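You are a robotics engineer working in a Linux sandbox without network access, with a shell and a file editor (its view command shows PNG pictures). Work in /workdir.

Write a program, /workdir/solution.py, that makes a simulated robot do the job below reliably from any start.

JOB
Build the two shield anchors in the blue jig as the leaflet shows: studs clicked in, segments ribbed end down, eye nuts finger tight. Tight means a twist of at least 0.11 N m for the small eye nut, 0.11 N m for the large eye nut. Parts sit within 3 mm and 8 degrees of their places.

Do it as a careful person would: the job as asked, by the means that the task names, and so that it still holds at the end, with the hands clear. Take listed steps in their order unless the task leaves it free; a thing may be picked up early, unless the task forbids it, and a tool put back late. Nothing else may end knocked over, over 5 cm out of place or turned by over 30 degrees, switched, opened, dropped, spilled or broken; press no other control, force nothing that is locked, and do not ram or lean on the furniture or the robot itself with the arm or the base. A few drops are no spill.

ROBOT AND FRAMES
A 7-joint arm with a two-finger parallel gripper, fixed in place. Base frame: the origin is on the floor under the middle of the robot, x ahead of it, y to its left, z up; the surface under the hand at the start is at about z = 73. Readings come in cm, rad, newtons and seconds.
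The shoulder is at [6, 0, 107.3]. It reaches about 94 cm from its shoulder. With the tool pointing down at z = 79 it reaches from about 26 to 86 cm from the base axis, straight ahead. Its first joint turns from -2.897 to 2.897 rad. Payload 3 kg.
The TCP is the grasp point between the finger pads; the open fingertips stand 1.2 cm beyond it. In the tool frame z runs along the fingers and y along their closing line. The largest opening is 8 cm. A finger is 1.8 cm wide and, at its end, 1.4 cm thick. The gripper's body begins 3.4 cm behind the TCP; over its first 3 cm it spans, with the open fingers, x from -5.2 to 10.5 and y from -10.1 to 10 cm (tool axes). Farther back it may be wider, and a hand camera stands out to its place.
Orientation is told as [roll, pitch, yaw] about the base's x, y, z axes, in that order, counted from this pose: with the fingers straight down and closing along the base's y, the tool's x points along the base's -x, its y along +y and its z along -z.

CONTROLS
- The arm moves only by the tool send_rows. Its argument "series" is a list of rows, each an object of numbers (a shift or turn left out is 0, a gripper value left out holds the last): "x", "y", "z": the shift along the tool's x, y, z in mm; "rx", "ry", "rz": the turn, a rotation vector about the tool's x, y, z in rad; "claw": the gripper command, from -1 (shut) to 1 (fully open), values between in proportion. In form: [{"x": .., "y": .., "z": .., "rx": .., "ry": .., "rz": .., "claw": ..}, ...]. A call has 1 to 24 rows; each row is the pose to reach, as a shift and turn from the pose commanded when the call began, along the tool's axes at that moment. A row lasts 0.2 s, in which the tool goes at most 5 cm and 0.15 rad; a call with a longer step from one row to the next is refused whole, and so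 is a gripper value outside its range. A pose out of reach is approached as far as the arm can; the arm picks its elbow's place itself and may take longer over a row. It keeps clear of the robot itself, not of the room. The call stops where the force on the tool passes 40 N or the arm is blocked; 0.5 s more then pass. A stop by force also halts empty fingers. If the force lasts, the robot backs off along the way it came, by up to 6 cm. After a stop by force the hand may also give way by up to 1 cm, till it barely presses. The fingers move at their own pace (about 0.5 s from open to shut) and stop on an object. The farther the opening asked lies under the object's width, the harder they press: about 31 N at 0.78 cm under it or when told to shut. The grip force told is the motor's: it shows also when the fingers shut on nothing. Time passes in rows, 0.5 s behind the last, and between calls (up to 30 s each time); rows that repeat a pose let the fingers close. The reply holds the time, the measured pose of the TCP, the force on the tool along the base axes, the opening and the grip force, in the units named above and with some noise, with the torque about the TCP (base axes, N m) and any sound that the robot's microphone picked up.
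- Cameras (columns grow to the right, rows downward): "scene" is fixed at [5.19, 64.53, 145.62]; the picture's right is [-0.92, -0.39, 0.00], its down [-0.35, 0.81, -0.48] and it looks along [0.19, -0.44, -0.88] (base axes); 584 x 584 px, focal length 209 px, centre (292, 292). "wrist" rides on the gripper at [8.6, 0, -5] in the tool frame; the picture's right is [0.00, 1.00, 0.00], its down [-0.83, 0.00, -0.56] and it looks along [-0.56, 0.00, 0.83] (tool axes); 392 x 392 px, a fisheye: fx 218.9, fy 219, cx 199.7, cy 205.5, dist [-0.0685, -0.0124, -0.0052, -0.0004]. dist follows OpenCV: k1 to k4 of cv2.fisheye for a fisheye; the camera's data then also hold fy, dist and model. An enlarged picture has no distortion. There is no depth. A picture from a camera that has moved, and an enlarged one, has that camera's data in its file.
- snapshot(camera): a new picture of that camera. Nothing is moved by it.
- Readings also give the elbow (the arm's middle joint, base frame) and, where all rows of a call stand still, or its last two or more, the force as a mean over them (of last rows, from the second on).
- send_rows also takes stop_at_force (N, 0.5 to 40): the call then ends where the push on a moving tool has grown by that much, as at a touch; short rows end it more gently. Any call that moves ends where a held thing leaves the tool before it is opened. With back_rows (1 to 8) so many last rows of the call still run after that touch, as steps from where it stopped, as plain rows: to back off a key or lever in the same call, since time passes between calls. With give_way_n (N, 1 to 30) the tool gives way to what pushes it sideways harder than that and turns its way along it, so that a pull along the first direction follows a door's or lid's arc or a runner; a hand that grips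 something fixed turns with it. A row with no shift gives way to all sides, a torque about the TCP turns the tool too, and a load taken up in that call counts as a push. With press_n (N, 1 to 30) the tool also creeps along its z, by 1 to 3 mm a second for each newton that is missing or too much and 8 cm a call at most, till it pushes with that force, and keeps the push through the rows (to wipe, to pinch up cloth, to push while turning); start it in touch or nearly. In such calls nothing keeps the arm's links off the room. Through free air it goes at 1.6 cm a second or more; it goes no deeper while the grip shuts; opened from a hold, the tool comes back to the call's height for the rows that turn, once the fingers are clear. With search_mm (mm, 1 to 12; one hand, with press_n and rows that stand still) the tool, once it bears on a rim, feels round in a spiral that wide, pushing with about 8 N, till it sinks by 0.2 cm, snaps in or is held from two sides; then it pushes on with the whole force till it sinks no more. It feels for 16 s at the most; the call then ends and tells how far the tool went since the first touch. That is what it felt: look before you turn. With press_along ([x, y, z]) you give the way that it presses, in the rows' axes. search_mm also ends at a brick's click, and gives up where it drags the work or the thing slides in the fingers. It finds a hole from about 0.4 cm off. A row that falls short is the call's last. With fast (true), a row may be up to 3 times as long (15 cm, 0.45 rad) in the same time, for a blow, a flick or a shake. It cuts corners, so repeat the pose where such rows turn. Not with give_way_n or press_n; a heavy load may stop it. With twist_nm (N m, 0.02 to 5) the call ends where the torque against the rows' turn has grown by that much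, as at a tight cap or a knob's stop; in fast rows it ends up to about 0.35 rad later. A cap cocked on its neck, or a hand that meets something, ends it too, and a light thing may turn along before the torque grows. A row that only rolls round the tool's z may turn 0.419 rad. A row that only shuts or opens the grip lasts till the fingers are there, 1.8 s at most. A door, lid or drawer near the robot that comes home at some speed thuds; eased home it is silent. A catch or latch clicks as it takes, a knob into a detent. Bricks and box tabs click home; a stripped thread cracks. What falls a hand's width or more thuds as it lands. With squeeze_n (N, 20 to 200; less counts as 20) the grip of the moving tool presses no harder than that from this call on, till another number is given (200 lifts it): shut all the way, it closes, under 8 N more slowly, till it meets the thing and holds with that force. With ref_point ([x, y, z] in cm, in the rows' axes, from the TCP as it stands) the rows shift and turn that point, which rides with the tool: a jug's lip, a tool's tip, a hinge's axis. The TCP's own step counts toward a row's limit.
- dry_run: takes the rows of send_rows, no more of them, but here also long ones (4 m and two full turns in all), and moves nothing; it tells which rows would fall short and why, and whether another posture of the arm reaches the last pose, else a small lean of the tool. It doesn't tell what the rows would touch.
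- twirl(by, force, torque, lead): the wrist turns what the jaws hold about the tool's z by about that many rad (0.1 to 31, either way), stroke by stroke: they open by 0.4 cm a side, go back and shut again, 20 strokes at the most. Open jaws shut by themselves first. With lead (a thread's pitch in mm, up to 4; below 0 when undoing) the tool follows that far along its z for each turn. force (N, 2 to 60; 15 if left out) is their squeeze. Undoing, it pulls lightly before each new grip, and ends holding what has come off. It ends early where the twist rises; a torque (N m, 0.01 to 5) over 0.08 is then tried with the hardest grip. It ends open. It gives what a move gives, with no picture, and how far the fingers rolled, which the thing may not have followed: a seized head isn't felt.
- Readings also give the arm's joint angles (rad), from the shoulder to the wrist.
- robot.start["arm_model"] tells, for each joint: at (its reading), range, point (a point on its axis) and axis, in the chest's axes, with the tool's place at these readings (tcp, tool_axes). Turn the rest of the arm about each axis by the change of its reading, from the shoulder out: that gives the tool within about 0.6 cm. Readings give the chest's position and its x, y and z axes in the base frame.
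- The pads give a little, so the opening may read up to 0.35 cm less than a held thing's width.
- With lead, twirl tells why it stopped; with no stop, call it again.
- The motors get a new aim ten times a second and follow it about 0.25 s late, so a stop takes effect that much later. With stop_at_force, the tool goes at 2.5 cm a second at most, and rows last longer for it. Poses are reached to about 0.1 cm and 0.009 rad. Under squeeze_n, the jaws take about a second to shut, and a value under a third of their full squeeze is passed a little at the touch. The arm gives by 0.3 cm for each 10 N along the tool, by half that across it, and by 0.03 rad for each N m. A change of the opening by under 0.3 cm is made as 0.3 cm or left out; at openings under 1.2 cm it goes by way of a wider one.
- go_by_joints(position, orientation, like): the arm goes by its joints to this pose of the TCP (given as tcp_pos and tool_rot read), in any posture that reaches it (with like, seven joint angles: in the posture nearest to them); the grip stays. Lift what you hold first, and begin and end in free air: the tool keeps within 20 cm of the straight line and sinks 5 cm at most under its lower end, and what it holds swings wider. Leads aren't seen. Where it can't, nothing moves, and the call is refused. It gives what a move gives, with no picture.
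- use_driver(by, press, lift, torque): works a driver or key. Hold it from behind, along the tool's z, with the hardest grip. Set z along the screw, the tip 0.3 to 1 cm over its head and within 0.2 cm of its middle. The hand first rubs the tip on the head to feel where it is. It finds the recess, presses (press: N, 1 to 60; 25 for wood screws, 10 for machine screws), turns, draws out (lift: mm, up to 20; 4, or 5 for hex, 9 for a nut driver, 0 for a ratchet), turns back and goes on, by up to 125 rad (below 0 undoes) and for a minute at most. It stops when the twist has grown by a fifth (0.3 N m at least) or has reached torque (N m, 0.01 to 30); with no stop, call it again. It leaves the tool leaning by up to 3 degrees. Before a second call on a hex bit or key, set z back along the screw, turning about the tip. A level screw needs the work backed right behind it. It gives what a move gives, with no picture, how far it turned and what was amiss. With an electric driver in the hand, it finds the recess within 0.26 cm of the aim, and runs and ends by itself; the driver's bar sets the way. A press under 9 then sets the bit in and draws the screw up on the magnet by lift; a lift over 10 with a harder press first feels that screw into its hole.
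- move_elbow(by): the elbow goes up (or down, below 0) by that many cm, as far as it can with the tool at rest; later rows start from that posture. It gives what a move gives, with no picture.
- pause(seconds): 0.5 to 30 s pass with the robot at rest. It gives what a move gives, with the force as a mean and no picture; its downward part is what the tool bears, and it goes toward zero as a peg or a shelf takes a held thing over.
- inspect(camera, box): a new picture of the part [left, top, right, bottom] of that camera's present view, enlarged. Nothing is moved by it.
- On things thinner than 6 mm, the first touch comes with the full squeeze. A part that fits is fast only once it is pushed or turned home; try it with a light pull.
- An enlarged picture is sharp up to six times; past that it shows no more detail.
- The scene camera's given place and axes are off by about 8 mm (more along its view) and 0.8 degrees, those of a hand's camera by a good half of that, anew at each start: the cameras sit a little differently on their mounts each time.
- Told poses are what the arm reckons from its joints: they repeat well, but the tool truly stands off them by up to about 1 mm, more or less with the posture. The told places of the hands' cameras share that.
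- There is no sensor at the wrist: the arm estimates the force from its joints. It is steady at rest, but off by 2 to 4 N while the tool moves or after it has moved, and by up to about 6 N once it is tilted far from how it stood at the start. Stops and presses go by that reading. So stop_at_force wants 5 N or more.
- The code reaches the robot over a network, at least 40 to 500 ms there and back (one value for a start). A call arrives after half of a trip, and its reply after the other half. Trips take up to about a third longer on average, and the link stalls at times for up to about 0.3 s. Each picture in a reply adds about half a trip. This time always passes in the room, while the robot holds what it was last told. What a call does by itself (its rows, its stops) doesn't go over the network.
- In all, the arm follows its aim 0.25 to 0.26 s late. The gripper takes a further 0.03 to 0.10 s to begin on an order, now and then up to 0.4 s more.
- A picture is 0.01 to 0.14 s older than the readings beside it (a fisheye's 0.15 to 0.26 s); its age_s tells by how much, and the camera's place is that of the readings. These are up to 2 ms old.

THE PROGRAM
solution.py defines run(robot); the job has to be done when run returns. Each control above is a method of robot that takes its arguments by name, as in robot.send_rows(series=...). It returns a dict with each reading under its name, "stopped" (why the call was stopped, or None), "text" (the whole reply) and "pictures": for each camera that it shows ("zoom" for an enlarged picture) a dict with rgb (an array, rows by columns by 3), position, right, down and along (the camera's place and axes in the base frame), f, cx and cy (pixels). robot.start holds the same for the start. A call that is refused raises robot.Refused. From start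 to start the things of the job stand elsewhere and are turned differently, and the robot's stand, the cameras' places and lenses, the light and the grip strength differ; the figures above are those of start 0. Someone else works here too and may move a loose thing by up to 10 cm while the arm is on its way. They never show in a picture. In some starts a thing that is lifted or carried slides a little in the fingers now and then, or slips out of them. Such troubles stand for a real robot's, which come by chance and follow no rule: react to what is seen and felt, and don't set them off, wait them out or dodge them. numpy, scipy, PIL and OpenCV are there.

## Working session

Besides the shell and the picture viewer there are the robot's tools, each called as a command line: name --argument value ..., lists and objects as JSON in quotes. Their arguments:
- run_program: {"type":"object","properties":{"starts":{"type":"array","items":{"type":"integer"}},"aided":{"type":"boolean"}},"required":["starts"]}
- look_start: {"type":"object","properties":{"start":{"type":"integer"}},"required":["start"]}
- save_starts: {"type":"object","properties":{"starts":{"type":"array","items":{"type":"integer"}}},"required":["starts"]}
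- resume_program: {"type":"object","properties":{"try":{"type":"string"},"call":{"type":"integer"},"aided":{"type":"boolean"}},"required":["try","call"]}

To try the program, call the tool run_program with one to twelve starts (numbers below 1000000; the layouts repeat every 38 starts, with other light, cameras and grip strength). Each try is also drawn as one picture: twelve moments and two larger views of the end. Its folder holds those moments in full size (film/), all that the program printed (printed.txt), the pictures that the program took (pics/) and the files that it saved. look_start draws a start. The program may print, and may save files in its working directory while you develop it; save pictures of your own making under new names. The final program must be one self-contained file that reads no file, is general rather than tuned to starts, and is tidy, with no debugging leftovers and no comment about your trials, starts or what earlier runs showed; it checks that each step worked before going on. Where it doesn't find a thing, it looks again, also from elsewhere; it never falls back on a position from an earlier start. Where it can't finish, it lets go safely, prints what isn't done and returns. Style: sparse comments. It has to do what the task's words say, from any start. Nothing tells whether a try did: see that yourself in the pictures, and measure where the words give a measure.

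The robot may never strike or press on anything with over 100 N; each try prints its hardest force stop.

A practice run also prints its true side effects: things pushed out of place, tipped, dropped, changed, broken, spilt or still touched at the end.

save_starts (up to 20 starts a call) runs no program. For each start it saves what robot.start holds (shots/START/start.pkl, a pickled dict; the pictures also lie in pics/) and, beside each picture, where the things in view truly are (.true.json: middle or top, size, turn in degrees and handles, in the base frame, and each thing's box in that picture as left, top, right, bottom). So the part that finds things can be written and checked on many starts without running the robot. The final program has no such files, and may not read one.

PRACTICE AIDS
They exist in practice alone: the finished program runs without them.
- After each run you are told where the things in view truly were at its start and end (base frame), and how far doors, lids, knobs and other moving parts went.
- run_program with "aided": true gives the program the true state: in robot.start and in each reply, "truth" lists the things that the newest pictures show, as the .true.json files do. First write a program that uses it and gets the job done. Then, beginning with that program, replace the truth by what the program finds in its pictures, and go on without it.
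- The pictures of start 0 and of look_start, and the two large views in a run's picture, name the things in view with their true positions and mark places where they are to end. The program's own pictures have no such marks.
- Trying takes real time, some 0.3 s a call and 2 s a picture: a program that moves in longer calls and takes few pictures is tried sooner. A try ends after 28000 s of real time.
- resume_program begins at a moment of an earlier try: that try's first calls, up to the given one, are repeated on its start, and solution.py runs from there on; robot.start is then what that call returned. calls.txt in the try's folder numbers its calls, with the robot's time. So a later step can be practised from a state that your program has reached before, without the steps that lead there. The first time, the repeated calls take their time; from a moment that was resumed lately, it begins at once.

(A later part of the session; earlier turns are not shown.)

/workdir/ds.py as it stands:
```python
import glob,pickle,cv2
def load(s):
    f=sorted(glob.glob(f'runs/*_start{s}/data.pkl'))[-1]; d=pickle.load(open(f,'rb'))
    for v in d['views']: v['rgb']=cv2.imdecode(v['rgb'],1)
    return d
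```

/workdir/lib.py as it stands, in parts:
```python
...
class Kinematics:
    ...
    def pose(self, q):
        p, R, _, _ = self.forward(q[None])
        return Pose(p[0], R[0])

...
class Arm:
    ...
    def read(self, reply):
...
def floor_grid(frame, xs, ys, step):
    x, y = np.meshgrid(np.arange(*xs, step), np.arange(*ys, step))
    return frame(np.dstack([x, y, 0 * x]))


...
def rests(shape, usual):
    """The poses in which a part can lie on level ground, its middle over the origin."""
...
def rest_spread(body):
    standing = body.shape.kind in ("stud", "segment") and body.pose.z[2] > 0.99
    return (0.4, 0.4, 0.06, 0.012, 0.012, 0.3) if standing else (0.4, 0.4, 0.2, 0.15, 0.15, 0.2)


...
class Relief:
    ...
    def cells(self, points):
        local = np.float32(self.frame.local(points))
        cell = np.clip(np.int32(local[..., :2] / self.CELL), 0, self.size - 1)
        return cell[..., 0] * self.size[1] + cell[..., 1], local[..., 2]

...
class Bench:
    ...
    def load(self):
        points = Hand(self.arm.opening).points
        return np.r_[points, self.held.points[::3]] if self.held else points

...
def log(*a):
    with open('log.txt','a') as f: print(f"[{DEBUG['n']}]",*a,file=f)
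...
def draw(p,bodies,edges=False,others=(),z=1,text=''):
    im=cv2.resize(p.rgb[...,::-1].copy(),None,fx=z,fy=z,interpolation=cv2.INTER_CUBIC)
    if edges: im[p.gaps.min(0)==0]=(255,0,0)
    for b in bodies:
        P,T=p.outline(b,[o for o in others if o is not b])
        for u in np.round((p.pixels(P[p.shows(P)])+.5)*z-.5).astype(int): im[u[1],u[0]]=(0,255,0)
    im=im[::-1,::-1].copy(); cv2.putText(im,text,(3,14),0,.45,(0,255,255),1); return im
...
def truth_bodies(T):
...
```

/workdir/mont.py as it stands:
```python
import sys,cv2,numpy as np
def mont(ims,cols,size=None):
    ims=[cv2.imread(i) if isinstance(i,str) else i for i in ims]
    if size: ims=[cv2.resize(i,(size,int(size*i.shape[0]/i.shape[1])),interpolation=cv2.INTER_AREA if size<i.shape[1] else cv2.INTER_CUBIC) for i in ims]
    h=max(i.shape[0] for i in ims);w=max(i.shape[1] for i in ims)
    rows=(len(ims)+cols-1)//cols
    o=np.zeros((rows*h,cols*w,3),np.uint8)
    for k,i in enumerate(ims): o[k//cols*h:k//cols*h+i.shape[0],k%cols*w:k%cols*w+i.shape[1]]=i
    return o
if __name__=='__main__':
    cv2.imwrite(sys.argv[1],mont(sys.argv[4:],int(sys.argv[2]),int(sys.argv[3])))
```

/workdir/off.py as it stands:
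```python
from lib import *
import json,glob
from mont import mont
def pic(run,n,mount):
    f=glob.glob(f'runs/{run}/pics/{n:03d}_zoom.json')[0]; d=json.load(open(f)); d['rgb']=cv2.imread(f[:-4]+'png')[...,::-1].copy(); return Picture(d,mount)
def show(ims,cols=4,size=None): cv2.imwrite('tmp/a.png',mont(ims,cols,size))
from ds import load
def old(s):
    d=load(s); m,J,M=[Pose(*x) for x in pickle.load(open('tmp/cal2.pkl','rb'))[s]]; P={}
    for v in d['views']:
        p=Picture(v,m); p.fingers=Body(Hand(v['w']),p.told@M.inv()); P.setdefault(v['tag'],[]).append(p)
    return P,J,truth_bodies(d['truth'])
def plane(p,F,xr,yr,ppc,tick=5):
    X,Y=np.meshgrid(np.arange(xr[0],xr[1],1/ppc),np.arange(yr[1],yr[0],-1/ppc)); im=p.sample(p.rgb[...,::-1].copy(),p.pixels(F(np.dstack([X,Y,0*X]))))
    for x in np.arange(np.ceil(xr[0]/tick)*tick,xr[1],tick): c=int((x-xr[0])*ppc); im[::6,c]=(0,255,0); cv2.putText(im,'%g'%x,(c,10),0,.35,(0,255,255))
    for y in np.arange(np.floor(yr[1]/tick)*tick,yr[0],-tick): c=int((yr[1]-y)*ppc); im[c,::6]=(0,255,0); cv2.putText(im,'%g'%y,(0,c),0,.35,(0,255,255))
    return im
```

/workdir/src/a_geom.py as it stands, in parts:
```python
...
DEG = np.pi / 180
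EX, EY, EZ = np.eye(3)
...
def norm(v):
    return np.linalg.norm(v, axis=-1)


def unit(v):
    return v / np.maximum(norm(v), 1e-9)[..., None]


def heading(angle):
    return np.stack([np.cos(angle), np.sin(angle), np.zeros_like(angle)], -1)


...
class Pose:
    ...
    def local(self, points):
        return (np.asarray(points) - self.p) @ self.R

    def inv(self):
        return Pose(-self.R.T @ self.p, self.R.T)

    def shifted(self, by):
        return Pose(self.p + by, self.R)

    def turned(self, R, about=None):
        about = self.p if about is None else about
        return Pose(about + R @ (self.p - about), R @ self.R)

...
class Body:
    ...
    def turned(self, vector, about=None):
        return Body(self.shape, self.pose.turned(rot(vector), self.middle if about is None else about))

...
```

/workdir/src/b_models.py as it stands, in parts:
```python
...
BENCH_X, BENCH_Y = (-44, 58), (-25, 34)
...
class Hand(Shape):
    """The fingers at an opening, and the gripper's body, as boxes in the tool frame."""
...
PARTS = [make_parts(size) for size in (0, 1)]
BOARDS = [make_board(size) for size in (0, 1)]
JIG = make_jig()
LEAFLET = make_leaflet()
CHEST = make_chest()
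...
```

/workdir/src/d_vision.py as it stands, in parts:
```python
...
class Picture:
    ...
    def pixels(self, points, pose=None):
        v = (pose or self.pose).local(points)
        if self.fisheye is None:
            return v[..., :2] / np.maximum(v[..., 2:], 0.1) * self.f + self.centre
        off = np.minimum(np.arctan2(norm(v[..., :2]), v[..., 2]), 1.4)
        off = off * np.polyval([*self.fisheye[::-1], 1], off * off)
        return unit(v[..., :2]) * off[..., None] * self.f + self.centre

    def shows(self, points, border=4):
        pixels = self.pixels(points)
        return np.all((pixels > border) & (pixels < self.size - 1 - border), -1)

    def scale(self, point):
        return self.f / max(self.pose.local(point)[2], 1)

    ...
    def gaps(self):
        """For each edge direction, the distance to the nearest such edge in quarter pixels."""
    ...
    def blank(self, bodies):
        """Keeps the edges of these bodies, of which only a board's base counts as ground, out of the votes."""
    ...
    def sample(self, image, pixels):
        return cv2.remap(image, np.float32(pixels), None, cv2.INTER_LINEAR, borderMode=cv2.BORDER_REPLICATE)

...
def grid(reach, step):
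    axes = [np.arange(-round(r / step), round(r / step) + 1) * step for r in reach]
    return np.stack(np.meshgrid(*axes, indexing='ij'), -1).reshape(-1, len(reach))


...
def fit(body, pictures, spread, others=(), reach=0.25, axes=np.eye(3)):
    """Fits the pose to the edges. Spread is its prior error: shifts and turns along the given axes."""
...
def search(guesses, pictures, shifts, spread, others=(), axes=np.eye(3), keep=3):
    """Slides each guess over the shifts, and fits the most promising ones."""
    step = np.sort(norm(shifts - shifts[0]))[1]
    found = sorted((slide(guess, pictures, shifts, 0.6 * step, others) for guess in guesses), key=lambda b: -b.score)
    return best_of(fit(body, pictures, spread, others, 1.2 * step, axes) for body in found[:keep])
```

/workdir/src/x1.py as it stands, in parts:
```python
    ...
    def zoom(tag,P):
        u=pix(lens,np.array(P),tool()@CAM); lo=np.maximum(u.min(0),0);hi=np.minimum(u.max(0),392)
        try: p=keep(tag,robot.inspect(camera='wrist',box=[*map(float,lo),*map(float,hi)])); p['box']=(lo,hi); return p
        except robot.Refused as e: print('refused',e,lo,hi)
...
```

```bash
cd /workdir && cut -c1-150 runs/022_start4/log.txt
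```

```text
[119] collect: missing [] cpu 100 
[119] pick small eye nut [-20.7  -1.6   2.1] cost 5.5 open 5.5 low 0 lean 21
[122]   review LOST 0.34 err[ 8.92 16.91  0.3 ] tilt 103/118
[122] RECOVER the small eye nut has moved
[141] collect: missing ['small eye nut'] cpu 110 []
[141] pick small stud [-20.   -1.3   6.2] cost 0.0 open 3.6 low 0 lean 0
[144]   review 0.64 0.64 [-0.07  0.1   0.02] err[-0.01  0.01 -0.12] tilt 0/0
[146]   review 0.63 0.66 [ 0.   -0.01  0.02] err[-0.01  0.   -0.1 ] tilt 0/0
[150]   review 0.67 0.69 [-0.01  0.05 -0.02] err[-0.02  0.05 -0.12] tilt 0/0
[155]   held w1.57 0.56 (wide 0.57) [ 0.02 -0.04 -0.01] [ 0.  0. -0.] err[-0.05  0.05 -0.18] tilt 0/0
[157]   held w1.57 0.58 (wide 0.58) [ 0.01  0.   -0.01] [-0. -0. -0.] err[-0.09  0.03 -0.14] tilt 0/0
[159]   held w1.57 0.53 (wide 0.54) [ 0.03  0.   -0.  ] [-0.  0.  0.] err[-0.05 -0.01 -0.12] tilt 1/0
[161]   lower 0.14 [-0. -1.  1.] stopped in row 2: the force on the tool changed by []
[162]   press -0.02 [-6. -6. 26.]  ['heard: snap']
[168]   confirm True 0.74 [-6.5   0.19  1.29] err[ 0.06  0.02 -0.18] tilt 0/0
[168] pick large stud [35.5  4.1  7.1] cost 0.0 open 4.0 low 0 lean 0
[171]   review 0.57 0.60 [-0.09  0.05 -0.09] err[-0.05 -0.01 -0.14] tilt 0/0
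[171]   REPLAN
[171] pick large stud [35.4  4.   7. ] cost 0.0 open 4.0 low 0 lean 0
[174]   review 0.59 0.59 [ 0.02  0.04 -0.03] err[-0.03  0.03 -0.17] tilt 0/0
[176]   review 0.61 0.63 [0.05 0.07 0.01] err[ 0.02  0.1  -0.17] tilt 0/0
[180]   review 0.65 0.64 [-0.05 -0.02  0.06] err[-0.03  0.08 -0.11] tilt 0/0
[180]   REPLAN
[180] pick large stud [35.4  4.1  7. ] cost 0.0 open 4.0 low 0 lean 0
[184]   review 0.60 0.59 [ 0.01 -0.04 -0.06] err[-0.02  0.03 -0.17] tilt 0/0
[186]   review 0.62 0.63 [ 0.04  0.07 -0.02] err[ 0.02  0.1  -0.19] tilt 0/0
[190]   review 0.66 0.65 [-0.02 -0.01  0.05] err[ 0.    0.09 -0.14] tilt 0/0
[195]   held w1.97 0.62 (wide 0.63) [ 0.03 -0.02 -0.02] [ 0. -0. -0.] err[-0.01  0.05 -0.08] tilt 0/0
[197]   held w1.97 0.65 (wide 0.65) [0.01 0.01 0.  ] [-0.  0.  0.] err[-0.01 -0.01 -0.07] tilt 0/0
[199]   held w1.97 0.68 (wide 0.68) [0.01 0.   0.  ] [-0.  0.  0.] err[-0.06  0.08 -0.08] tilt 0/0
[201]   lower 0.11 [-0.  1. -2.] stopped in row 2: the force on the tool changed by []
[202]   press -0.08 [-13.  -4.  27.]  ['heard: snap']
[208]   confirm True 0.68 [ 6.49 -0.07  1.37] err[ 0.04 -0.08 -0.14] tilt 1/0
[208] pick small segment [-26.   -1.4   4.5] cost 0.9 open 3.5 low 0 lean 0
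[211]   review 0.67 0.67 [-0.05 -0.01  0.01] err[ 0.04 -0.12 -0.13] tilt 0/0
[213]   review 0.68 0.71 [-0.07 -0.01  0.03] err[-0.03 -0.14 -0.11] tilt 0/0
[217]   review 0.68 0.72 [0.02 0.   0.03] err[-0.01 -0.13 -0.07] tilt 0/0
[221]   held w2.23 0.61 (wide 0.58) [-0.   -0.01  0.02] [ 0. -0.  1.] err[-0.06 -0.11 -0.11] tilt 0/0
[224]   held w2.23 0.52 (wide 0.54) [ 0.01 -0.   -0.  ] [0. 0. 0.] err[-0.01 -0.09 -0.03] tilt 0/0
[226]   held w2.23 0.63 (wide 0.64) [-0.01 -0.   -0.  ] [-0. -0. -0.] err[-0.02 -0.08 -0.07] tilt 0/0
[229]   lower 0.01 [-1. -1.  0.] stopped in row 1: the force on the tool changed by ['heard: snap']
[236]   confirm True 0.68 [-6.35  0.03  3.05] err[ 0.09 -0.09 -0.08] tilt 3/2
[236] pick small segment [-31.   -1.6   4.6] cost 0.9 open 3.5 low 0 lean 0
[242]   review 0.67 0.68 [-0.06 -0.04  0.03] err[-0.03 -0.12 -0.09] tilt 0/0
[244]   review 0.70 0.74 [0.02 0.02 0.01] err[-0.01 -0.1  -0.08] tilt 0/0
[248]   review 0.71 0.76 [-0.    0.   -0.01] err[-0.02 -0.1  -0.09] tilt 0/0
[252]   held w2.20 0.66 (wide 0.67) [-0.02  0.01 -0.02] [-0. -1.  1.] err[-0.06 -0.12 -0.06] tilt 1/1
[254]   held w2.20 0.68 (wide 0.68) [-0.  0.  0.] [ 0. -0. -0.] err[-0.02 -0.05 -0.1 ] tilt 0/1
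[256]   held w2.20 0.68 (wide 0.68) [-0.  0.  0.] [-0.  0. -0.] err[-0.06  0.   -0.11] tilt 0/1
[259]   lower 1.22 [-3. -0.  0.] stopped in row 1: the force on the tool changed by ['heard: snap']
[265]   confirm True 0.60 [-6.67  0.05  2.82] err[-0.14  0.19 -0.27] tilt 1/1
[265] pick small segment [-36.   -1.7   4.6] cost 1.3 open 4.3 low 0 lean 15
[268]   review 0.71 0.72 [ 0.02 -0.   -0.03] err[ 0.02 -0.04 -0.16] tilt 0/0
[270]   review 0.70 0.74 [-0.04 -0.    0.03] err[-0.02 -0.04 -0.12] tilt 0/0
[274]   review 0.69 0.74 [-0.02 -0.    0.04] err[-0.04 -0.04 -0.08] tilt 0/0
[278]   held w2.20 0.57 (wide 0.55) [ 0.02 -0.04  0.01] [ 1.  0. -0.] err[-0.06 -0.05 -0.12] tilt 1/0
[280]   held w2.20 0.61 (wide 0.61) [-0.01 -0.    0.01] [0. 0. 0.] err[-0.12 -0.08 -0.1 ] tilt 0/0
[282]   held w2.20 0.68 (wide 0.69) [ 0.01 -0.   -0.  ] [ 0.  0. -0.] err[-0.05 -0.06 -0.14] tilt 0/0
[285]   lower 0.00 [-1. -1.  3.]  ['heard: snap']
[292]   confirm True 0.69 [-6.58 -0.1   3.11] err[-0.06 -0.03  0.01] tilt 1/0
[292] pick large segment [-4.3 -9.   4.3] cost 0.0 open 4.8 low 0 lean 0
[296]   review 0.68 0.70 [-0.05 -0.07  0.13] err[-0.01 -0.13  0.04] tilt 0/0
[298]   review 0.70 0.72 [-0.03 -0.04  0.01] err[-0.04 -0.18  0.05] tilt 0/0
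[302]   review 0.73 0.73 [-0.02  0.04 -0.06] err[-0.06 -0.14 -0.01] tilt 0/0
[306]   held w2.73 0.75 (wide 0.75) [ 0. -0.  0.] [-0. -1. -0.] err[-0.01 -0.07 -0.06] tilt 1/0
[308]   held w2.73 0.74 (wide 0.74) [ 0.  0. -0.] [-0.  0. -0.] err[-0.03 -0.04 -0.05] tilt 0/1
[310]   held w2.73 0.69 (wide 0.70) [ 0.01  0.   -0.  ] [ 0. -0.  0.] err[-0.08 -0.1  -0.05] tilt 0/1
[313]   lower 0.03 [-1. -2.  0.] stopped in row 1: the force on the tool changed by ['heard: snap']
[319]   confirm True 0.69 [ 6.71 -0.18  3.01] err[-0.02 -0.19 -0.05] tilt 0/2
[319] pick large segment [36.9 14.2  4.4] cost 0.6 open 4.8 low 0 lean 15
[322]   review 0.63 0.64 [-0.01 -0.1  -0.06] err[-0.1  -0.15 -0.01] tilt 0/0
[324]   review 0.63 0.66 [-0.01  0.01 -0.04] err[-0.11 -0.14 -0.05] tilt 0/0
[328]   review 0.64 0.66 [-0.02  0.   -0.01] err[-0.13 -0.14 -0.07] tilt 0/0
[332]   held w2.73 0.61 (wide 0.61) [ 0.01 -0.02 -0.01] [ 0.  0. -0.] err[-0.09 -0.16 -0.1 ] tilt 0/0
[334]   held w2.73 0.66 (wide 0.68) [-0.02  0.    0.01] [-0. -0.  0.] err[-0.15 -0.18 -0.07] tilt 0/0
[336]   held w2.73 0.74 (wide 0.74) [-0.    0.   -0.01] [ 0. -0.  0.] err[-0.17 -0.12 -0.03] tilt 1/0
[339]   lower 0.06 [-1. -0.  1.] stopped in row 1: the force on the tool changed by ['heard: snap']
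[346]   confirm True 0.70 [6.43 0.28 3.17] err[0.17 0.12 0.09] tilt 1/2
[346] pick large segment [25.1  4.   2.9] cost 1.7 open 4.8 low 0 lean 8
[349]   review 0.41 0.38 [-0.31  0.2   0.31] err[15.31 -8.78 -4.18] tilt 97/2
[351]   review 0.43 0.42 [-0.12  0.08 -0.23] err[15.19 -8.7  -4.41] tilt 95/2
[355]   review 0.45 0.42 [-0.09  0.11 -0.06] err[15.1  -8.59 -4.47] tilt 94/2
[355]   REPLAN
[355] pick large segment [24.4  3.9  2.9] cost 1.1 open 4.8 low 0 lean 4
[359]   review 0.42 0.45 [-0.41  0.47  0.4 ] err[14.69 -8.12 -4.07] tilt 92/2
[359]   REPLAN
[359] pick large segment [23.8  4.   3.3] cost 1.0 open 4.8 low 0 lean 2
[362]   review 0.50 0.53 [-0.03  0.03  0.09] err[14.66 -8.09 -3.98] tilt 88/2
[364]   review LOST 0.34 err[14.66 -8.09 -3.98] tilt 88/2
[364] RECOVER the large segment has moved
[400] collect: missing ['small eye nut'] cpu 140 [('large segment', 0.51, [73.0, 25.4, 74.2], 85)]
```

```bash
cd /workdir && grep -v "review" runs/022_start7/log.txt | tail -48 | cut -c1-150
```

```text
[176]   confirm True 0.74 [6.54 0.17 1.29] err[ 0.22  0.09 -0.17] tilt 0/0
[176] pick small segment [-28.7   7.9   4.5] cost 0.9 open 3.5 low 0 lean 0
[189]   held w2.19 0.61 (wide 0.61) [-0.02 -0.01  0.  ] [0. 0. 0.] err[ 0.02 -0.07 -0.  ] tilt 0/0
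[192]   held w2.19 0.60 (wide 0.61) [-0.  0.  0.] [ 0. -0.  0.] err[ 0.05 -0.02  0.03] tilt 0/0
[194]   held w2.19 0.59 (wide 0.60) [ 0.01 -0.   -0.01] [-0. -0. -0.] err[0.07 0.02 0.  ] tilt 0/0
[197]   lower 0.01 [-1. -0.  6.]  ['heard: snap']
[204]   confirm True 0.70 [-6.44  0.04  3.08] err[ 0.08 -0.05  0.06] tilt 1/0
[204] pick small segment [-33.7   7.5   4.5] cost 1.3 open 3.5 low 0 lean 15
[218]   held w2.19 0.74 (wide 0.74) [-0.    0.04 -0.  ] [-1. -1. -0.] err[ 0.01 -0.09  0.04] tilt 1/0
[220]   held w2.19 0.71 (wide 0.72) [ 0.    0.01 -0.  ] [-0.  0. -0.] err[ 0.02 -0.01  0.03] tilt 0/1
[222]   held w2.19 0.77 (wide 0.78) [ 0.02  0.01 -0.01] [-0. -0.  0.] err[-0.02 -0.02  0.04] tilt 0/1
[225]   lower 0.78 [-2. -1.  2.] stopped in row 1: the force on the tool changed by ['heard: snap']
[231]   confirm True 0.64 [-6.39 -0.1   2.75] err[-0.04  0.07 -0.24] tilt 1/3
[231] pick small segment [-38.7   7.1   4.5] cost 1.4 open 2.9 low 0 lean 0
[244]   held w0.82 0.65 (wide 0.61) [ 0.01 -0.06  0.02] [ 0. -1.  1.] err[ 0.06 -0.08 -0.  ] tilt 1/0
[244]   SETDOWN
[246]   held w0.82 0.66 (wide 0.66) [-0.03 -0.01  0.01] [-0. -0.  0.] err[-0.02  0.03  0.01] tilt 0/1
[248]   held w0.82 0.65 (wide 0.65) [-0.01  0.    0.01] [-0.  0. -0.] err[-0.04  0.04  0.02] tilt 0/1
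[250]   lower 0.01 [ 0. -1.  1.] stopped in row 1: the force on the tool changed by ['heard: snap']
[253] pick small segment [-11.   11.    3.7] cost 0.5 open 4.3 low 0 lean 0
[266]   held w2.19 0.72 (wide 0.72) [ 0.01 -0.01  0.01] [ 0. -1. -0.] err[ 0.03 -0.04 -0.05] tilt 1/0
[268]   held w2.19 0.74 (wide 0.74) [ 0.  0. -0.] [ 0. -0.  0.] err[ 0.01 -0.06  0.02] tilt 1/0
[270]   held w2.19 0.73 (wide 0.73) [ 0.   -0.    0.01] [0. 0. 0.] err[-0.03 -0.09 -0.01] tilt 0/1
[273]   lower 1.13 [-1. -1.  2.] stopped in row 1: the force on the tool changed by ['heard: snap']
[279]   confirm True 0.67 [-6.49  0.26  3.06] err[0.08 0.09 0.07] tilt 0/2
[279] pick large segment [30.7 -9.4  5.2] cost 0.0 open 4.8 low 0 lean 0
[292]   held w2.74 0.61 (wide 0.63) [ 0.   -0.02 -0.02] [0. 1. 0.] err[-0.   -0.2   0.05] tilt 1/0
[294]   held w2.74 0.67 (wide 0.70) [-0. -0.  0.] [ 0.  0. -0.] err[-0.09 -0.12  0.06] tilt 0/1
[296]   held w2.74 0.75 (wide 0.76) [ 0.01 -0.   -0.01] [ 0. -0. -0.] err[-0.12 -0.11  0.11] tilt 0/1
[299]   lower 0.07 [ 0. -0.  1.] stopped in row 1: the force on the tool changed by ['heard: snap']
[306]   confirm True 0.72 [6.51 0.19 3.13] err[0.16 0.03 0.09] tilt 1/3
[306] pick large segment [ 1.4 14.8  4.4] cost 0.8 open 4.8 low 0 lean 15
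[319]   held w2.74 0.75 (wide 0.75) [-0.04 -0.02 -0.01] [ 0. -1. -0.] err[ 0.04 -0.03  0.05] tilt 1/1
[321]   held w2.74 0.76 (wide 0.75) [ 0.   -0.   -0.01] [ 0. -0.  0.] err[ 0.01 -0.02  0.  ] tilt 0/1
[323]   held w2.74 0.68 (wide 0.69) [-0.    0.    0.01] [0. 0. 0.] err[ 0.01 -0.07  0.  ] tilt 0/1
[326]   lower 0.92 [-1. -2.  2.] stopped in row 1: the force on the tool changed by ['heard: snap']
[332]   confirm True 0.68 [ 6.69 -0.13  3.08] err[ 0.03 -0.13  0.04] tilt 1/3
[332] pick large segment [46.2  1.8  0.6] cost 2.5 open 4.8 low 1 lean 1
[345]   held w2.72 0.76 (wide 0.76) [-0.02  0.01 -0.01] [ 0. -1.  0.] err[-0.05 -0.09  0.01] tilt 89/90
[345]   SETDOWN
[347]   held w2.72 0.78 (wide 0.77) [-0. -0.  0.] [-0.  0. -0.] err[-0.08 -0.07  0.02] tilt 90/90
[349]   held w2.72 0.78 (wide 0.79) [ 0. -0. -0.] [-0.  0. -0.] err[-0.04 -0.08  0.04] tilt 90/90
[351]   lower 0.03 [-1. -0.  2.] stopped in row 1: the force on the tool changed by ['heard: snap']
[354] pick large segment [-11.   11.    0.6] cost 3.4 open 4.8 low 1 lean 0
[367]   held w2.72 0.76 (wide 0.76) [-0.01  0.01 -0.01] [ 0.  0. -0.] err[-0.06 -0.02 -0.01] tilt 89/90
[367]   SETDOWN
[368] RECOVER the large segment slipped out
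[387] collect: missing [] cpu 131 [('large segment', 0.73, [62.7, 39.4, 73.6], 93)]
```

```bash
cd /workdir && grep -E "nut|large segment" runs/022_start4/cands.txt | head -40; cat >> off.py <<'E'
def unpack(L):
    S=lambda k,z:{'jig':JIG,'leaflet':LEAFLET,'chest':CHEST}.get(k) or (BOARDS[z] if k=='board' else PARTS[z][k])
    return [Body(S(k,z),Pose(p,R),s) for k,z,p,R,s in L]
class Run:
    def __init__(s,name,k=0):
        s.name=name; d=s.d=pickle.load(open(sorted(glob.glob(f'runs/{name}/survey*.pkl'))[k],'rb'))
        s.fixed=unpack(d['fixed']); s.loose=unpack(d['loose']); s.built=unpack(d.get('built',[])); s.J=s.fixed[0].pose; s.T=truth_bodies(d['truth'] or []); s.mount=Pose(*d['mount']); s.tm=Pose(*d['tm']); s.looks={l['n']:l for l in d['looks']}
        s.start=pickle.load(open(f"shots/{int(name.split('start')[1])%38}/start.pkl",'rb')); s.kin=Kinematics(s.start)
    def pic(s,n):
        p=pic(s.name,n,s.mount); p.fingers=Body(Hand(s.looks[n]['w'] if n in s.looks else 8),p.told@s.tm.inv()); p.n=n; return p
    def tiles(s):
        ns=[n for n,l in s.looks.items() if l['r']==15]; return [s.pic(n) for n in ns if n<ns[0]+40]
E
python - <<'E'
from off import *
r=Run('022_start4'); print([(n,round(l['r'],1)) for n,l in r.looks.items()][20:]); print(sorted(os.listdir('runs/022_start4/pics'))[60:70])
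ims=[]
for t in r.T:
    if t.shape is PARTS[0]['eye nut'] or norm(t.middle-[54,7.4,77.3])<1:
        for n,l in r.looks.items():
            if n>35 and l['r']<16:
                p=r.pic(n)
                if p.shows(t.middle,10): ims.append(draw(p,[t],edges=l['r']<10,text=str(n)))
show(ims[:8],4)
E
```

```text
[87, 100] small eye nut 0.57 [-0.35  0.48] True false small stud 4.34 [34.1 54.1 75. ]
[70, 80] large segment 0.68 [-0.23  0.47] True TRUE 0.11 [86.  24.5 77.4]
[70, 80] large segment 0.68 [-0.23  0.47] True TRUE 0.12 [86.  24.5 77.4]
[82, 97, 109] large segment 0.74 [-0.14  0.25] True TRUE 0.11 [40.4 37.2 77.2]
[73, 85] large eye nut 0.69 [-0.15  0.58] True TRUE 0.13 [59.7 17.4 75.3]
[73, 85] large eye nut 0.69 [-0.15  0.58] True TRUE 0.13 [59.7 17.4 75.3]
[111, 116] large segment 0.50 [-0.16  0.58] True false large stud 11.25 [70.4 25.7 75.8]
[113, 118] large segment 0.53 [-0.26  0.61] True false large stud 5.99 [75.5 20.9 75.2]
[390, 399] large segment 0.51 [-0.39  0.56] True false large stud 10.28 [73.  25.4 74.2]
[(35, 5.5), (37, 17), (38, 15), (39, 15), (40, 15), (41, 15), (43, 30), (44, 17), (45, 15), (46, 15), (47, 15), (48, 15), (49, 15), (50, 15), (52, 30), (53, 15), (54, 15), (55, 15), (56, 15), (57, 15), (58, 15), (60, 15), (61, 15), (62, 15), (63, 15), (65, np.float64(8.8)), (66, np.float64(7.0)), (67, np.float64(7.0)), (68, np.float64(7.0)), (69, np.float64(4.8)), (70, np.float64(6.4)), (71, np.float64(4.2)), (72, np.float64(7.0)), (73, np.float64(6.7)), (75, np.float64(8.8)), (76, np.float64(7.0)), (77, np.float64(7.0)), (78, np.float64(7.0)), (79, np.float64(4.8)), (80, np.float64(6.4)), (81, np.float64(4.2)), (82, np.float64(7.0)), (83, np.float64(7.0)), (84, np.float64(4.5)), (85, np.float64(6.7)), (87, np.float64(8.0)), (88, np.float64(6.4)),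 (89, np.float64(6.4)), (90, np.float64(6.4)), (91, np.float64(4.5)), (92, np.float64(6.4)), (93, np.float64(4.2)), (94, np.float64(4.2)), (95, np.float64(4.2)), (96, np.float64(5.9)), (97, np.float64(7.0)), (98, np.float64(4.5)), (100, np.float64(8.0)), (101, np.float64(6.4)), (102, np.float64(6.4)), (103, np.float64(6.4)), (104, np.float64(4.5)), (105, np.float64(6.4)), (106, np.float64(4.2)), (107, np.float64(4.2)), (108, np.float64(5.9)), (109, np.float64(7.0)), (111, np.float64(7.0)), (112, np.float64(7.0)), (113, np.float64(7.0)), (114, np.float64(7.0)), (116, np.float64(7.0)), (117, np.float64(7.0)), (118, np.float64(7.0)), (119, np.float64(7.0))]
['052_zoom.json', '052_zoom.png', '053_zoom.json', '053_zoom.png', '055_zoom.json', '055_zoom.png', '056_zoom.json', '056_zoom.png', '057_zoom.json', '057_zoom.png']Traceback (most recent call last):
  File "<stdin>", line 8, in <module>
  File "/workdir/off.py", line 27, in pic
    p=pic(s.name,n,s.mount); p.fingers=Body(Hand(s.looks[n]['w'] if n in s.looks else 8),p.told@s.tm.inv()); p.n=n; return p
  File "/workdir/off.py", line 5, in pic
    f=glob.glob(f'runs/{run}/pics/{n:03d}_zoom.json')[0]; d=json.load(open(f)); d['rgb']=cv2.imread(f[:-4]+'png')[...,::-1].copy(); return Picture(d,mount)
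      ~~~~~~~~~~~~~~~~~~~~~~~~~~~~~~~~~~~~~~~~~~~~~~~^^^
IndexError: list index out of range
```

View /workdir/tmp/a.png

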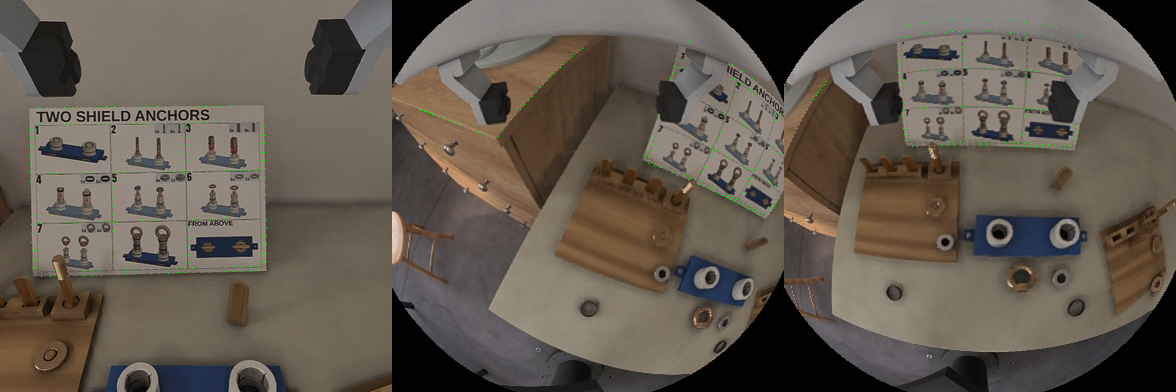

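```bash
cd /workdir && ls runs/022_start4/pics | grep png | sed 's/_zoom.png//' | tr '\n' ' ' | cut -c1-700; echo; sed -n '34,40p' runs/022_start4/calls.txt | cut -c1-100; grep -c . runs/022_start4/calls.txt
```

```text
000_scene.png 000_wrist.png 002 004 005 008 009 011 012 015 016 018 019 023 024 027 028 032 033 036 038 040 041 044 045 046 047 048 050 051 052 053 055 056 057 058 060 061 062 064 065 066 067 069 070 071 072 076 077 078 079 080 081 082 083 084 087 088 089 090 091 092 093 094 095 096 097 100 101 102 103 104 105 106 107 108 109 110 111 114 115 116 117 118 119 120 121 122 123 126 127 128 129 131 132 133 134 138 141 143 146 147 149 150 152 153 154 157 158 159 162 165 169 175 177 179 189 193 196 198 202 207 209 213 219 221 223 233 236 238 243 247 250 253 264 270 272 277 281 283 285 295 298 300 305 309 311 313 324 328 330 335 339 341 343 353 356 358 362 366 369 371 381 384 387 391 395 398 400 404 

34 38.6 s inspect
35 39.0 s inspect
36 44.9 s go_by_joints
37 45.1 s inspect
38 45.6 s inspect
39 46.0 s inspect
40 46.4 s inspect
401
```

```bash
cd /workdir && python - <<'E'
s=open('off.py').read()
s=s.replace("p=pic(s.name,n,s.mount);","p=pic(s.name,sorted(int(os.path.basename(f).split('_')[0]) for f in glob.glob(f'runs/{s.name}/pics/*zoom.json'))[list(s.looks).index(n)],s.mount);")
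open('off.py','w').write(s)
E
python - <<'E'
from off import *
r=Run('022_start4')
ims=[]
for t in r.T:
    if t.shape is PARTS[0]['eye nut'] or norm(t.middle-[54,7.4,77.3])<1:
        for n,l in r.looks.items():
            if n>35 and l['r']<16:
                p=r.pic(n)
                if p.shows(t.middle,10): ims.append(draw(p,[],edges=l['r']<10,text=str(n))); print(n,t.shape.name,392-p.pixels(t.middle))
ims=ims[:6]
b=[x for x in r.loose if x.shape is PARTS[0]['eye nut']]
ims+=[draw(r.pic(n),b) for n in (87,100)]
show(ims[:8],4)
E
```

```text
49 large segment [196.144 186.07 ]
55 large segment [286.784 168.954]
57 large segment [100.268 139.56 ]
62 large segment [104.921 321.243]
38 small eye nut [349.022 276.918]
40 small eye nut [ 28.595 193.318]
45 small eye nut [356.822 145.165]
47 small eye nut [150.727 188.212]
53 small eye nut [260.071 204.371]
```

View /workdir/tmp/a.png

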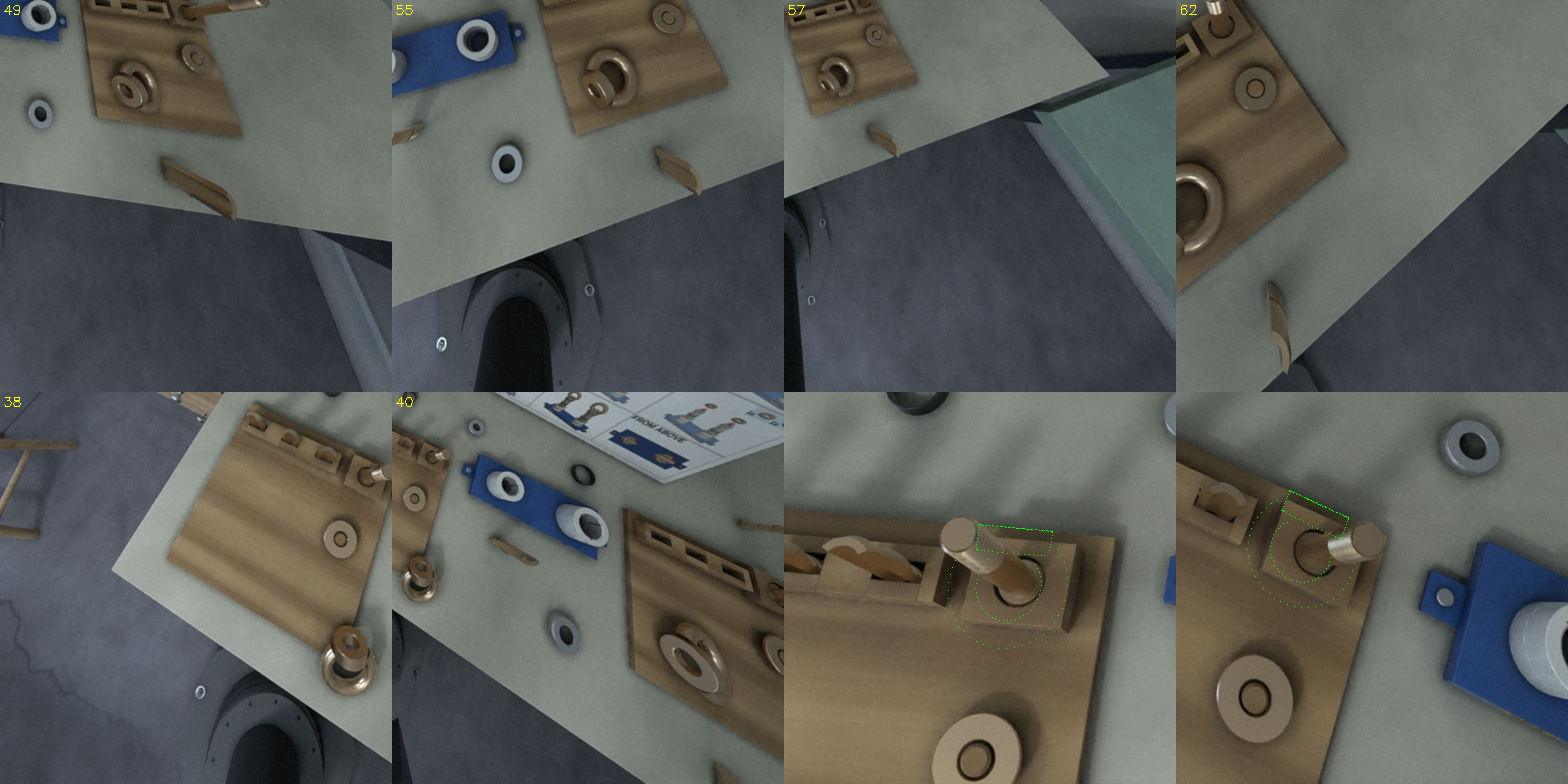

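```bash
cd /workdir && cat > t7.py <<'E'
from off import *
def busy(p,scale):
    gx,gy=(cv2.Sobel(p.tones,-1,*o,scale=1/8) for o in((1,0),(0,1)))
    m=np.sqrt((gx*gx+gy*gy).sum(-1)); w=np.clip(m/p.grain/3-1,0,2)/(m*m+1e-9)*(p.gaps[0]!=255)
    a,b,c=(cv2.GaussianBlur((x*y).sum(-1)*w,(0,0),1.0*scale) for x,y in((gx,gx),(gx,gy),(gy,gy)))
    return ((a+c)/2-np.hypot((a-c)/2,b))*scale
ims=[]
for name in sys.argv[1:]:
    r=Run(name); P=r.tiles(); cells=floor_grid(r.J,BENCH_X,BENCH_Y,.5)+1.0*EZ; V=[]
    for p in P:
        p.blank(r.fixed+[p.fingers]); u=p.pixels(cells); ok=p.shows(cells,6)&(p.sample(p.gaps[0],u)<255)
        V.append(np.where(ok,p.sample(busy(p,p.scale(cells[p.shows(cells)].mean(0))),u),np.nan))
    V=np.array(V); M=np.nan_to_num(np.exp(np.nanmean(np.log(V+.02),0)))
    print(name,[(t.shape.name[0]+t.shape.kind[:3],round(float(M[norm((cells-t.middle)[...,:2])<t.shape.reach].max()),2)) for t in r.T])
    im=cv2.applyColorMap(np.uint8(np.clip(M*400,0,255)),cv2.COLORMAP_JET); im=cv2.resize(im,None,fx=3,fy=3)
    for t in r.T: x=(r.J.local(t.middle)[:2]-[BENCH_X[0],BENCH_Y[0]])*6; cv2.circle(im,tuple(map(int,x)),2,(255,255,255),-1)
    ims.append(im[::-1])
show(ims,2)
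E
python t7.py 022_start4 022_start7 021_start0 2>&1 | grep -v -i "warn\|nanmean"
```

```text
022_start4 [('sseg', 2.08), ('sseg', 0.45), ('sseg', 1.67), ('sban', 4.93), ('sfer', 3.15), ('swas', 2.93), ('lseg', 1.2), ('lseg', 1.91), ('lseg', 2.0), ('lban', 4.15), ('lfer', 3.03), ('lwas', 2.76), ('sstu', 2.71), ('seye', 4.09), ('lstu', 2.89), ('leye', 2.94)]
022_start7 [('sseg', 3.2), ('sseg', 2.29), ('sseg', 4.53), ('sban', 4.79), ('sfer', 3.31), ('swas', 3.11), ('lseg', 2.47), ('lseg', 2.33), ('lseg', 4.35), ('lban', 5.07), ('lfer', 3.39), ('lwas', 2.83), ('sstu', 4.53), ('seye', 3.77), ('lstu', 3.81), ('leye', 4.15)]
021_start0 [('sseg', 4.04), ('sseg', 1.29), ('sseg', 5.71), ('sban', 4.74), ('sfer', 4.45), ('swas', 3.61), ('lseg', 3.79), ('lseg', 4.32), ('lseg', 4.73), ('lban', 5.99), ('lfer', 4.91), ('lwas', 4.72), ('sstu', 5.71), ('seye', 4.68), ('lstu', 4.11), ('leye', 6.84)]
```

View /workdir/tmp/a.png

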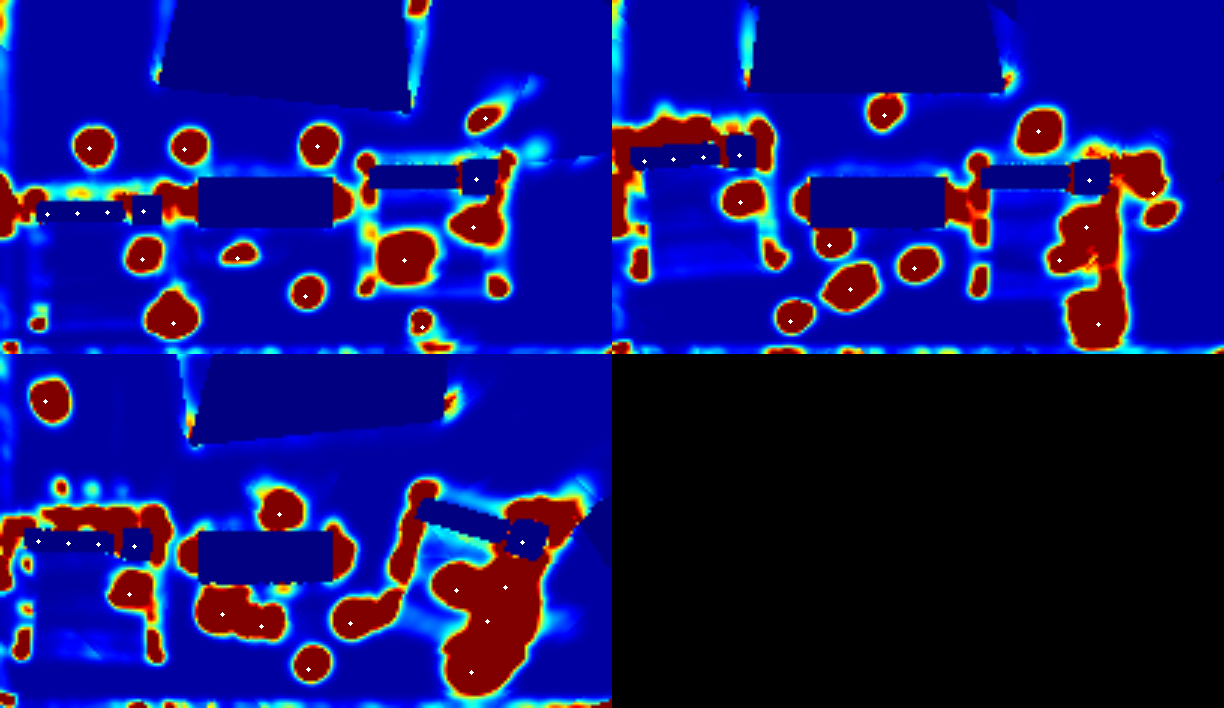

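```bash
cd /workdir && grep -A14 -E "^# (362|364|368) " runs/022_start7/texts.txt | grep -v -E "chest|elbow|joint ang" | cut -c1-260; python mont.py tmp/a.png 4 392 runs/022_start7/d/034[15]* runs/022_start7/d/036[37]*
```

```text
# 362 send_rows {'stop_at_force': 7, 'rows': 1, 'last': {'x': -0.708, 'y': -0.418, 'z': 22.483, 'rx': -0.001, 'ry': -0.004, 'rz': 0.003}} 
t: 550.8
tcp_pos: [49.48, 48.97, 74.28]
tool_rot: [0.002, 0.016, 0.516]
wrist_force: [-0.1, -0.4, 1.2]
moment: [0.03, 0.02, -0.26]
gripper_width: 4.79
grip_force: 0.0
joints allow a turn about the tool's z of: [2.269, -4.538]
stopped in row 1: the force on the tool changed by as much as was asked; the commanded pose now lies on the row's line, as far along as the tool got
# 364 send_rows {'squeeze_n': 200, 'rows': 1, 'last': {'x': 0.0, 'y': 0.0, 'z': 0.0, 'rx': 0.0, 'ry': 0.0, 'rz': 0.0, 'claw': -1.0}} 
t: 552.9
tcp_pos: [49.5, 48.96, 74.28]
tool_rot: [0.002, 0.016, 0.516]
wrist_force: [0.1, -0.2, 0.5]
mean force: [0.21, -0.27, 0.7]
moment: [0.07, 0.0, -0.26]
gripper_width: 2.72
grip_force: 26.1
joints allow a turn about the tool's z of: [2.269, -4.538]
# 365 send_rows {'rows': 4, 'last': {'x': 0.48, 'y': 0.06, 'z': -29.996, 'rx': 0.0, 'ry': 0.0, 'rz': 0.0}} 
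--
# 368 go_by_joints {'position': [61.18120411525888, 37.35382753901355, 90.80533385397942], 'orientation': [0.0009237266892774265, -0.006817951182362281, 1.5678832657363337], 'like': [0.6329425057368012, 0.537907635486356, -0.04415850371813973, 1.74222160684572
t: 559.9
tcp_pos: [59.96, 38.84, 90.82]
tool_rot: [0.0, -0.007, 1.417]
wrist_force: [1.5, -1.0, 0.2]
moment: [0.0, 0.22, -0.17]
gripper_width: 0.0
grip_force: 21.1
heard: thud
stopped: the held thing left the tool; the commanded pose is now the measured one
# 369 send_rows {'rows': 1, 'last': {'x': 0.0, 'y': 0.0, 'z': 0.0, 'rx': 0.0, 'ry': 0.0, 'rz': 0.0, 'claw': 1.0}} 
```

View /workdir/tmp/a.png

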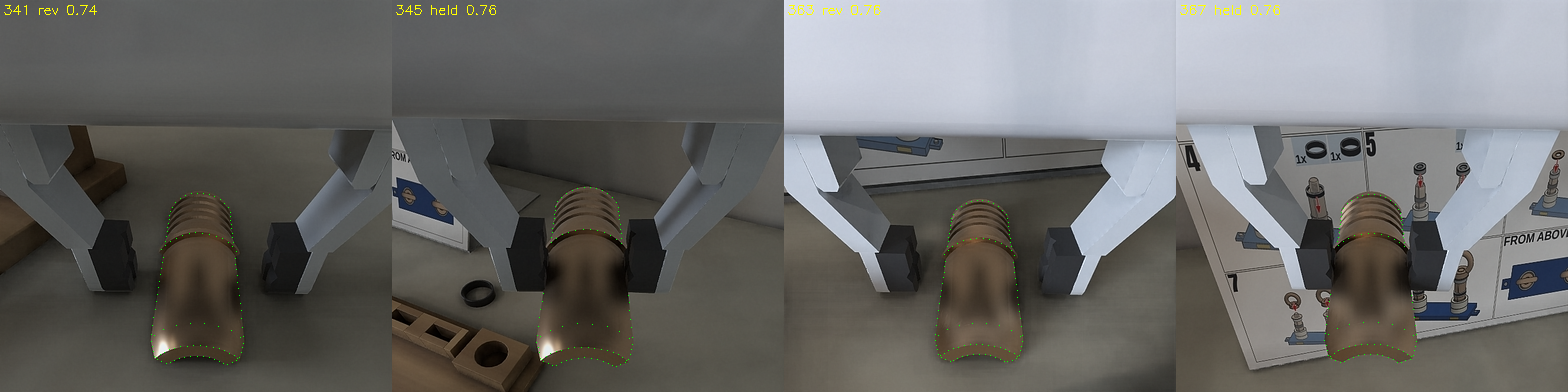

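```bash
cd /workdir && python - <<'E'
from off import *
r=Run('022_start7',1); r0=Run('022_start7')
S=PARTS[1]['segment']; ims=[]
b=[x for x in r0.loose if x.shape is S and x.pose.z[2]<.5][0]
def unwrap(p,b):
    A,Z=np.meshgrid(np.linspace(-1,1,120),np.arange(b.shape.height+.2,-.2,-1/50)); P=b.pose(b.shape.rim*heading(A)+Z[...,None]*EZ)
    im=p.sample(p.rgb[...,::-1].copy(),p.pixels(P))
    for z in np.arange(0,8,.5): y=int((b.shape.height+.2-z)*50); im[y,:10]=(0,255,0); cv2.putText(im,str(z),(10,y+3),0,.3,(0,255,255))
    return im
for n in r.looks:
    if 332<n<342 or 180<n<187 or 253<n<264 or 306<n<316:
        p=r.pic(n); c=r.looks[n]['c']; g=min(r0.loose,key=lambda x:norm(x.middle-c))
        if norm(g.middle-c)>1: g=search([Body(PARTS[0]['segment'],x.shifted([*c[:2],73])) for x in rests(PARTS[0]['segment'],True)],[p],grid((.5,.5,0),.1),(.3,.3,.1,.01,.01,.3))
        f=fit(g,[p],rest_spread(g)); 
        if f.pose.local(p.pose.p)[0]>3: ims.append(unwrap(p,f))
        if g is b:
            fl=search([Body(S,b.turned(np.pi*b.pose.R[:,0]).pose)],[p],grid((.5,.5,0),.1),rest_spread(b)); print(n,f.score,fl.score)
show(ims,8)
E
```

```text
335 0.6723233234231136 0.5504829956459288
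337 0.7512361124824378 0.5417346786834214
341 0.7526604726265127 0.5933843158689299
```

View /workdir/tmp/a.png

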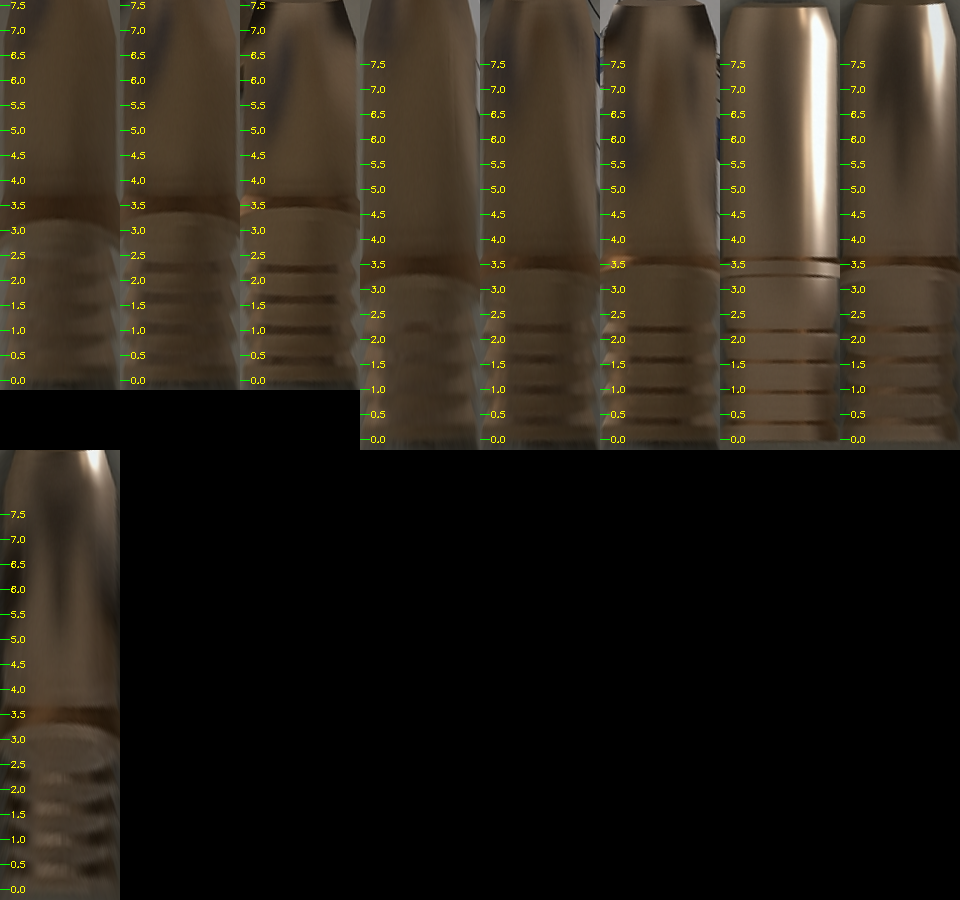

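```bash
cd /workdir && python - <<'E'
from off import *
r=Run('022_start7',1); r0=Run('022_start7'); ims=[]
r4=Run('022_start4',2); r40=Run('022_start4')
for r,r0 in((r,r0),(r4,r40)):
  for n,l in r.looks.items():
    g=min(r0.loose,key=lambda x:norm(x.middle-l['c']))
    if n>125 and g.shape.kind=='segment' and norm(g.middle-l['c'])<.6 and l['r']<6 and g.score>.6 and g.pose.p[2]<73.5:
        p=r.pic(n); f=search([g],[p],grid((.4,.4,0),.1),rest_spread(g)); e=f.pose.local(p.pose.p)
        for s in(-1,1):
            u=heading(s*54*DEG); nn=heading(s*144*DEG)
            if unit(e)@nn>.25: ims.append(plane(p,f.pose@Pose(R=np.array([u,EZ,np.cross(u,EZ)]).T),(0.5,2.5),(-.3,4.5),90,.5)); print(n,unit(e)@nn)
for n in (245,248):
  pass
for f in glob.glob('runs/022_start7/d/024[68]*'): ims.append(cv2.imread(f))
show(ims,8)
E
```

```text
322 0.3258090349738649
322 0.3136391741777185
324 0.4146286554946001
324 0.3924411665784077
328 0.5045919972290355
328 0.4848156730815229
```

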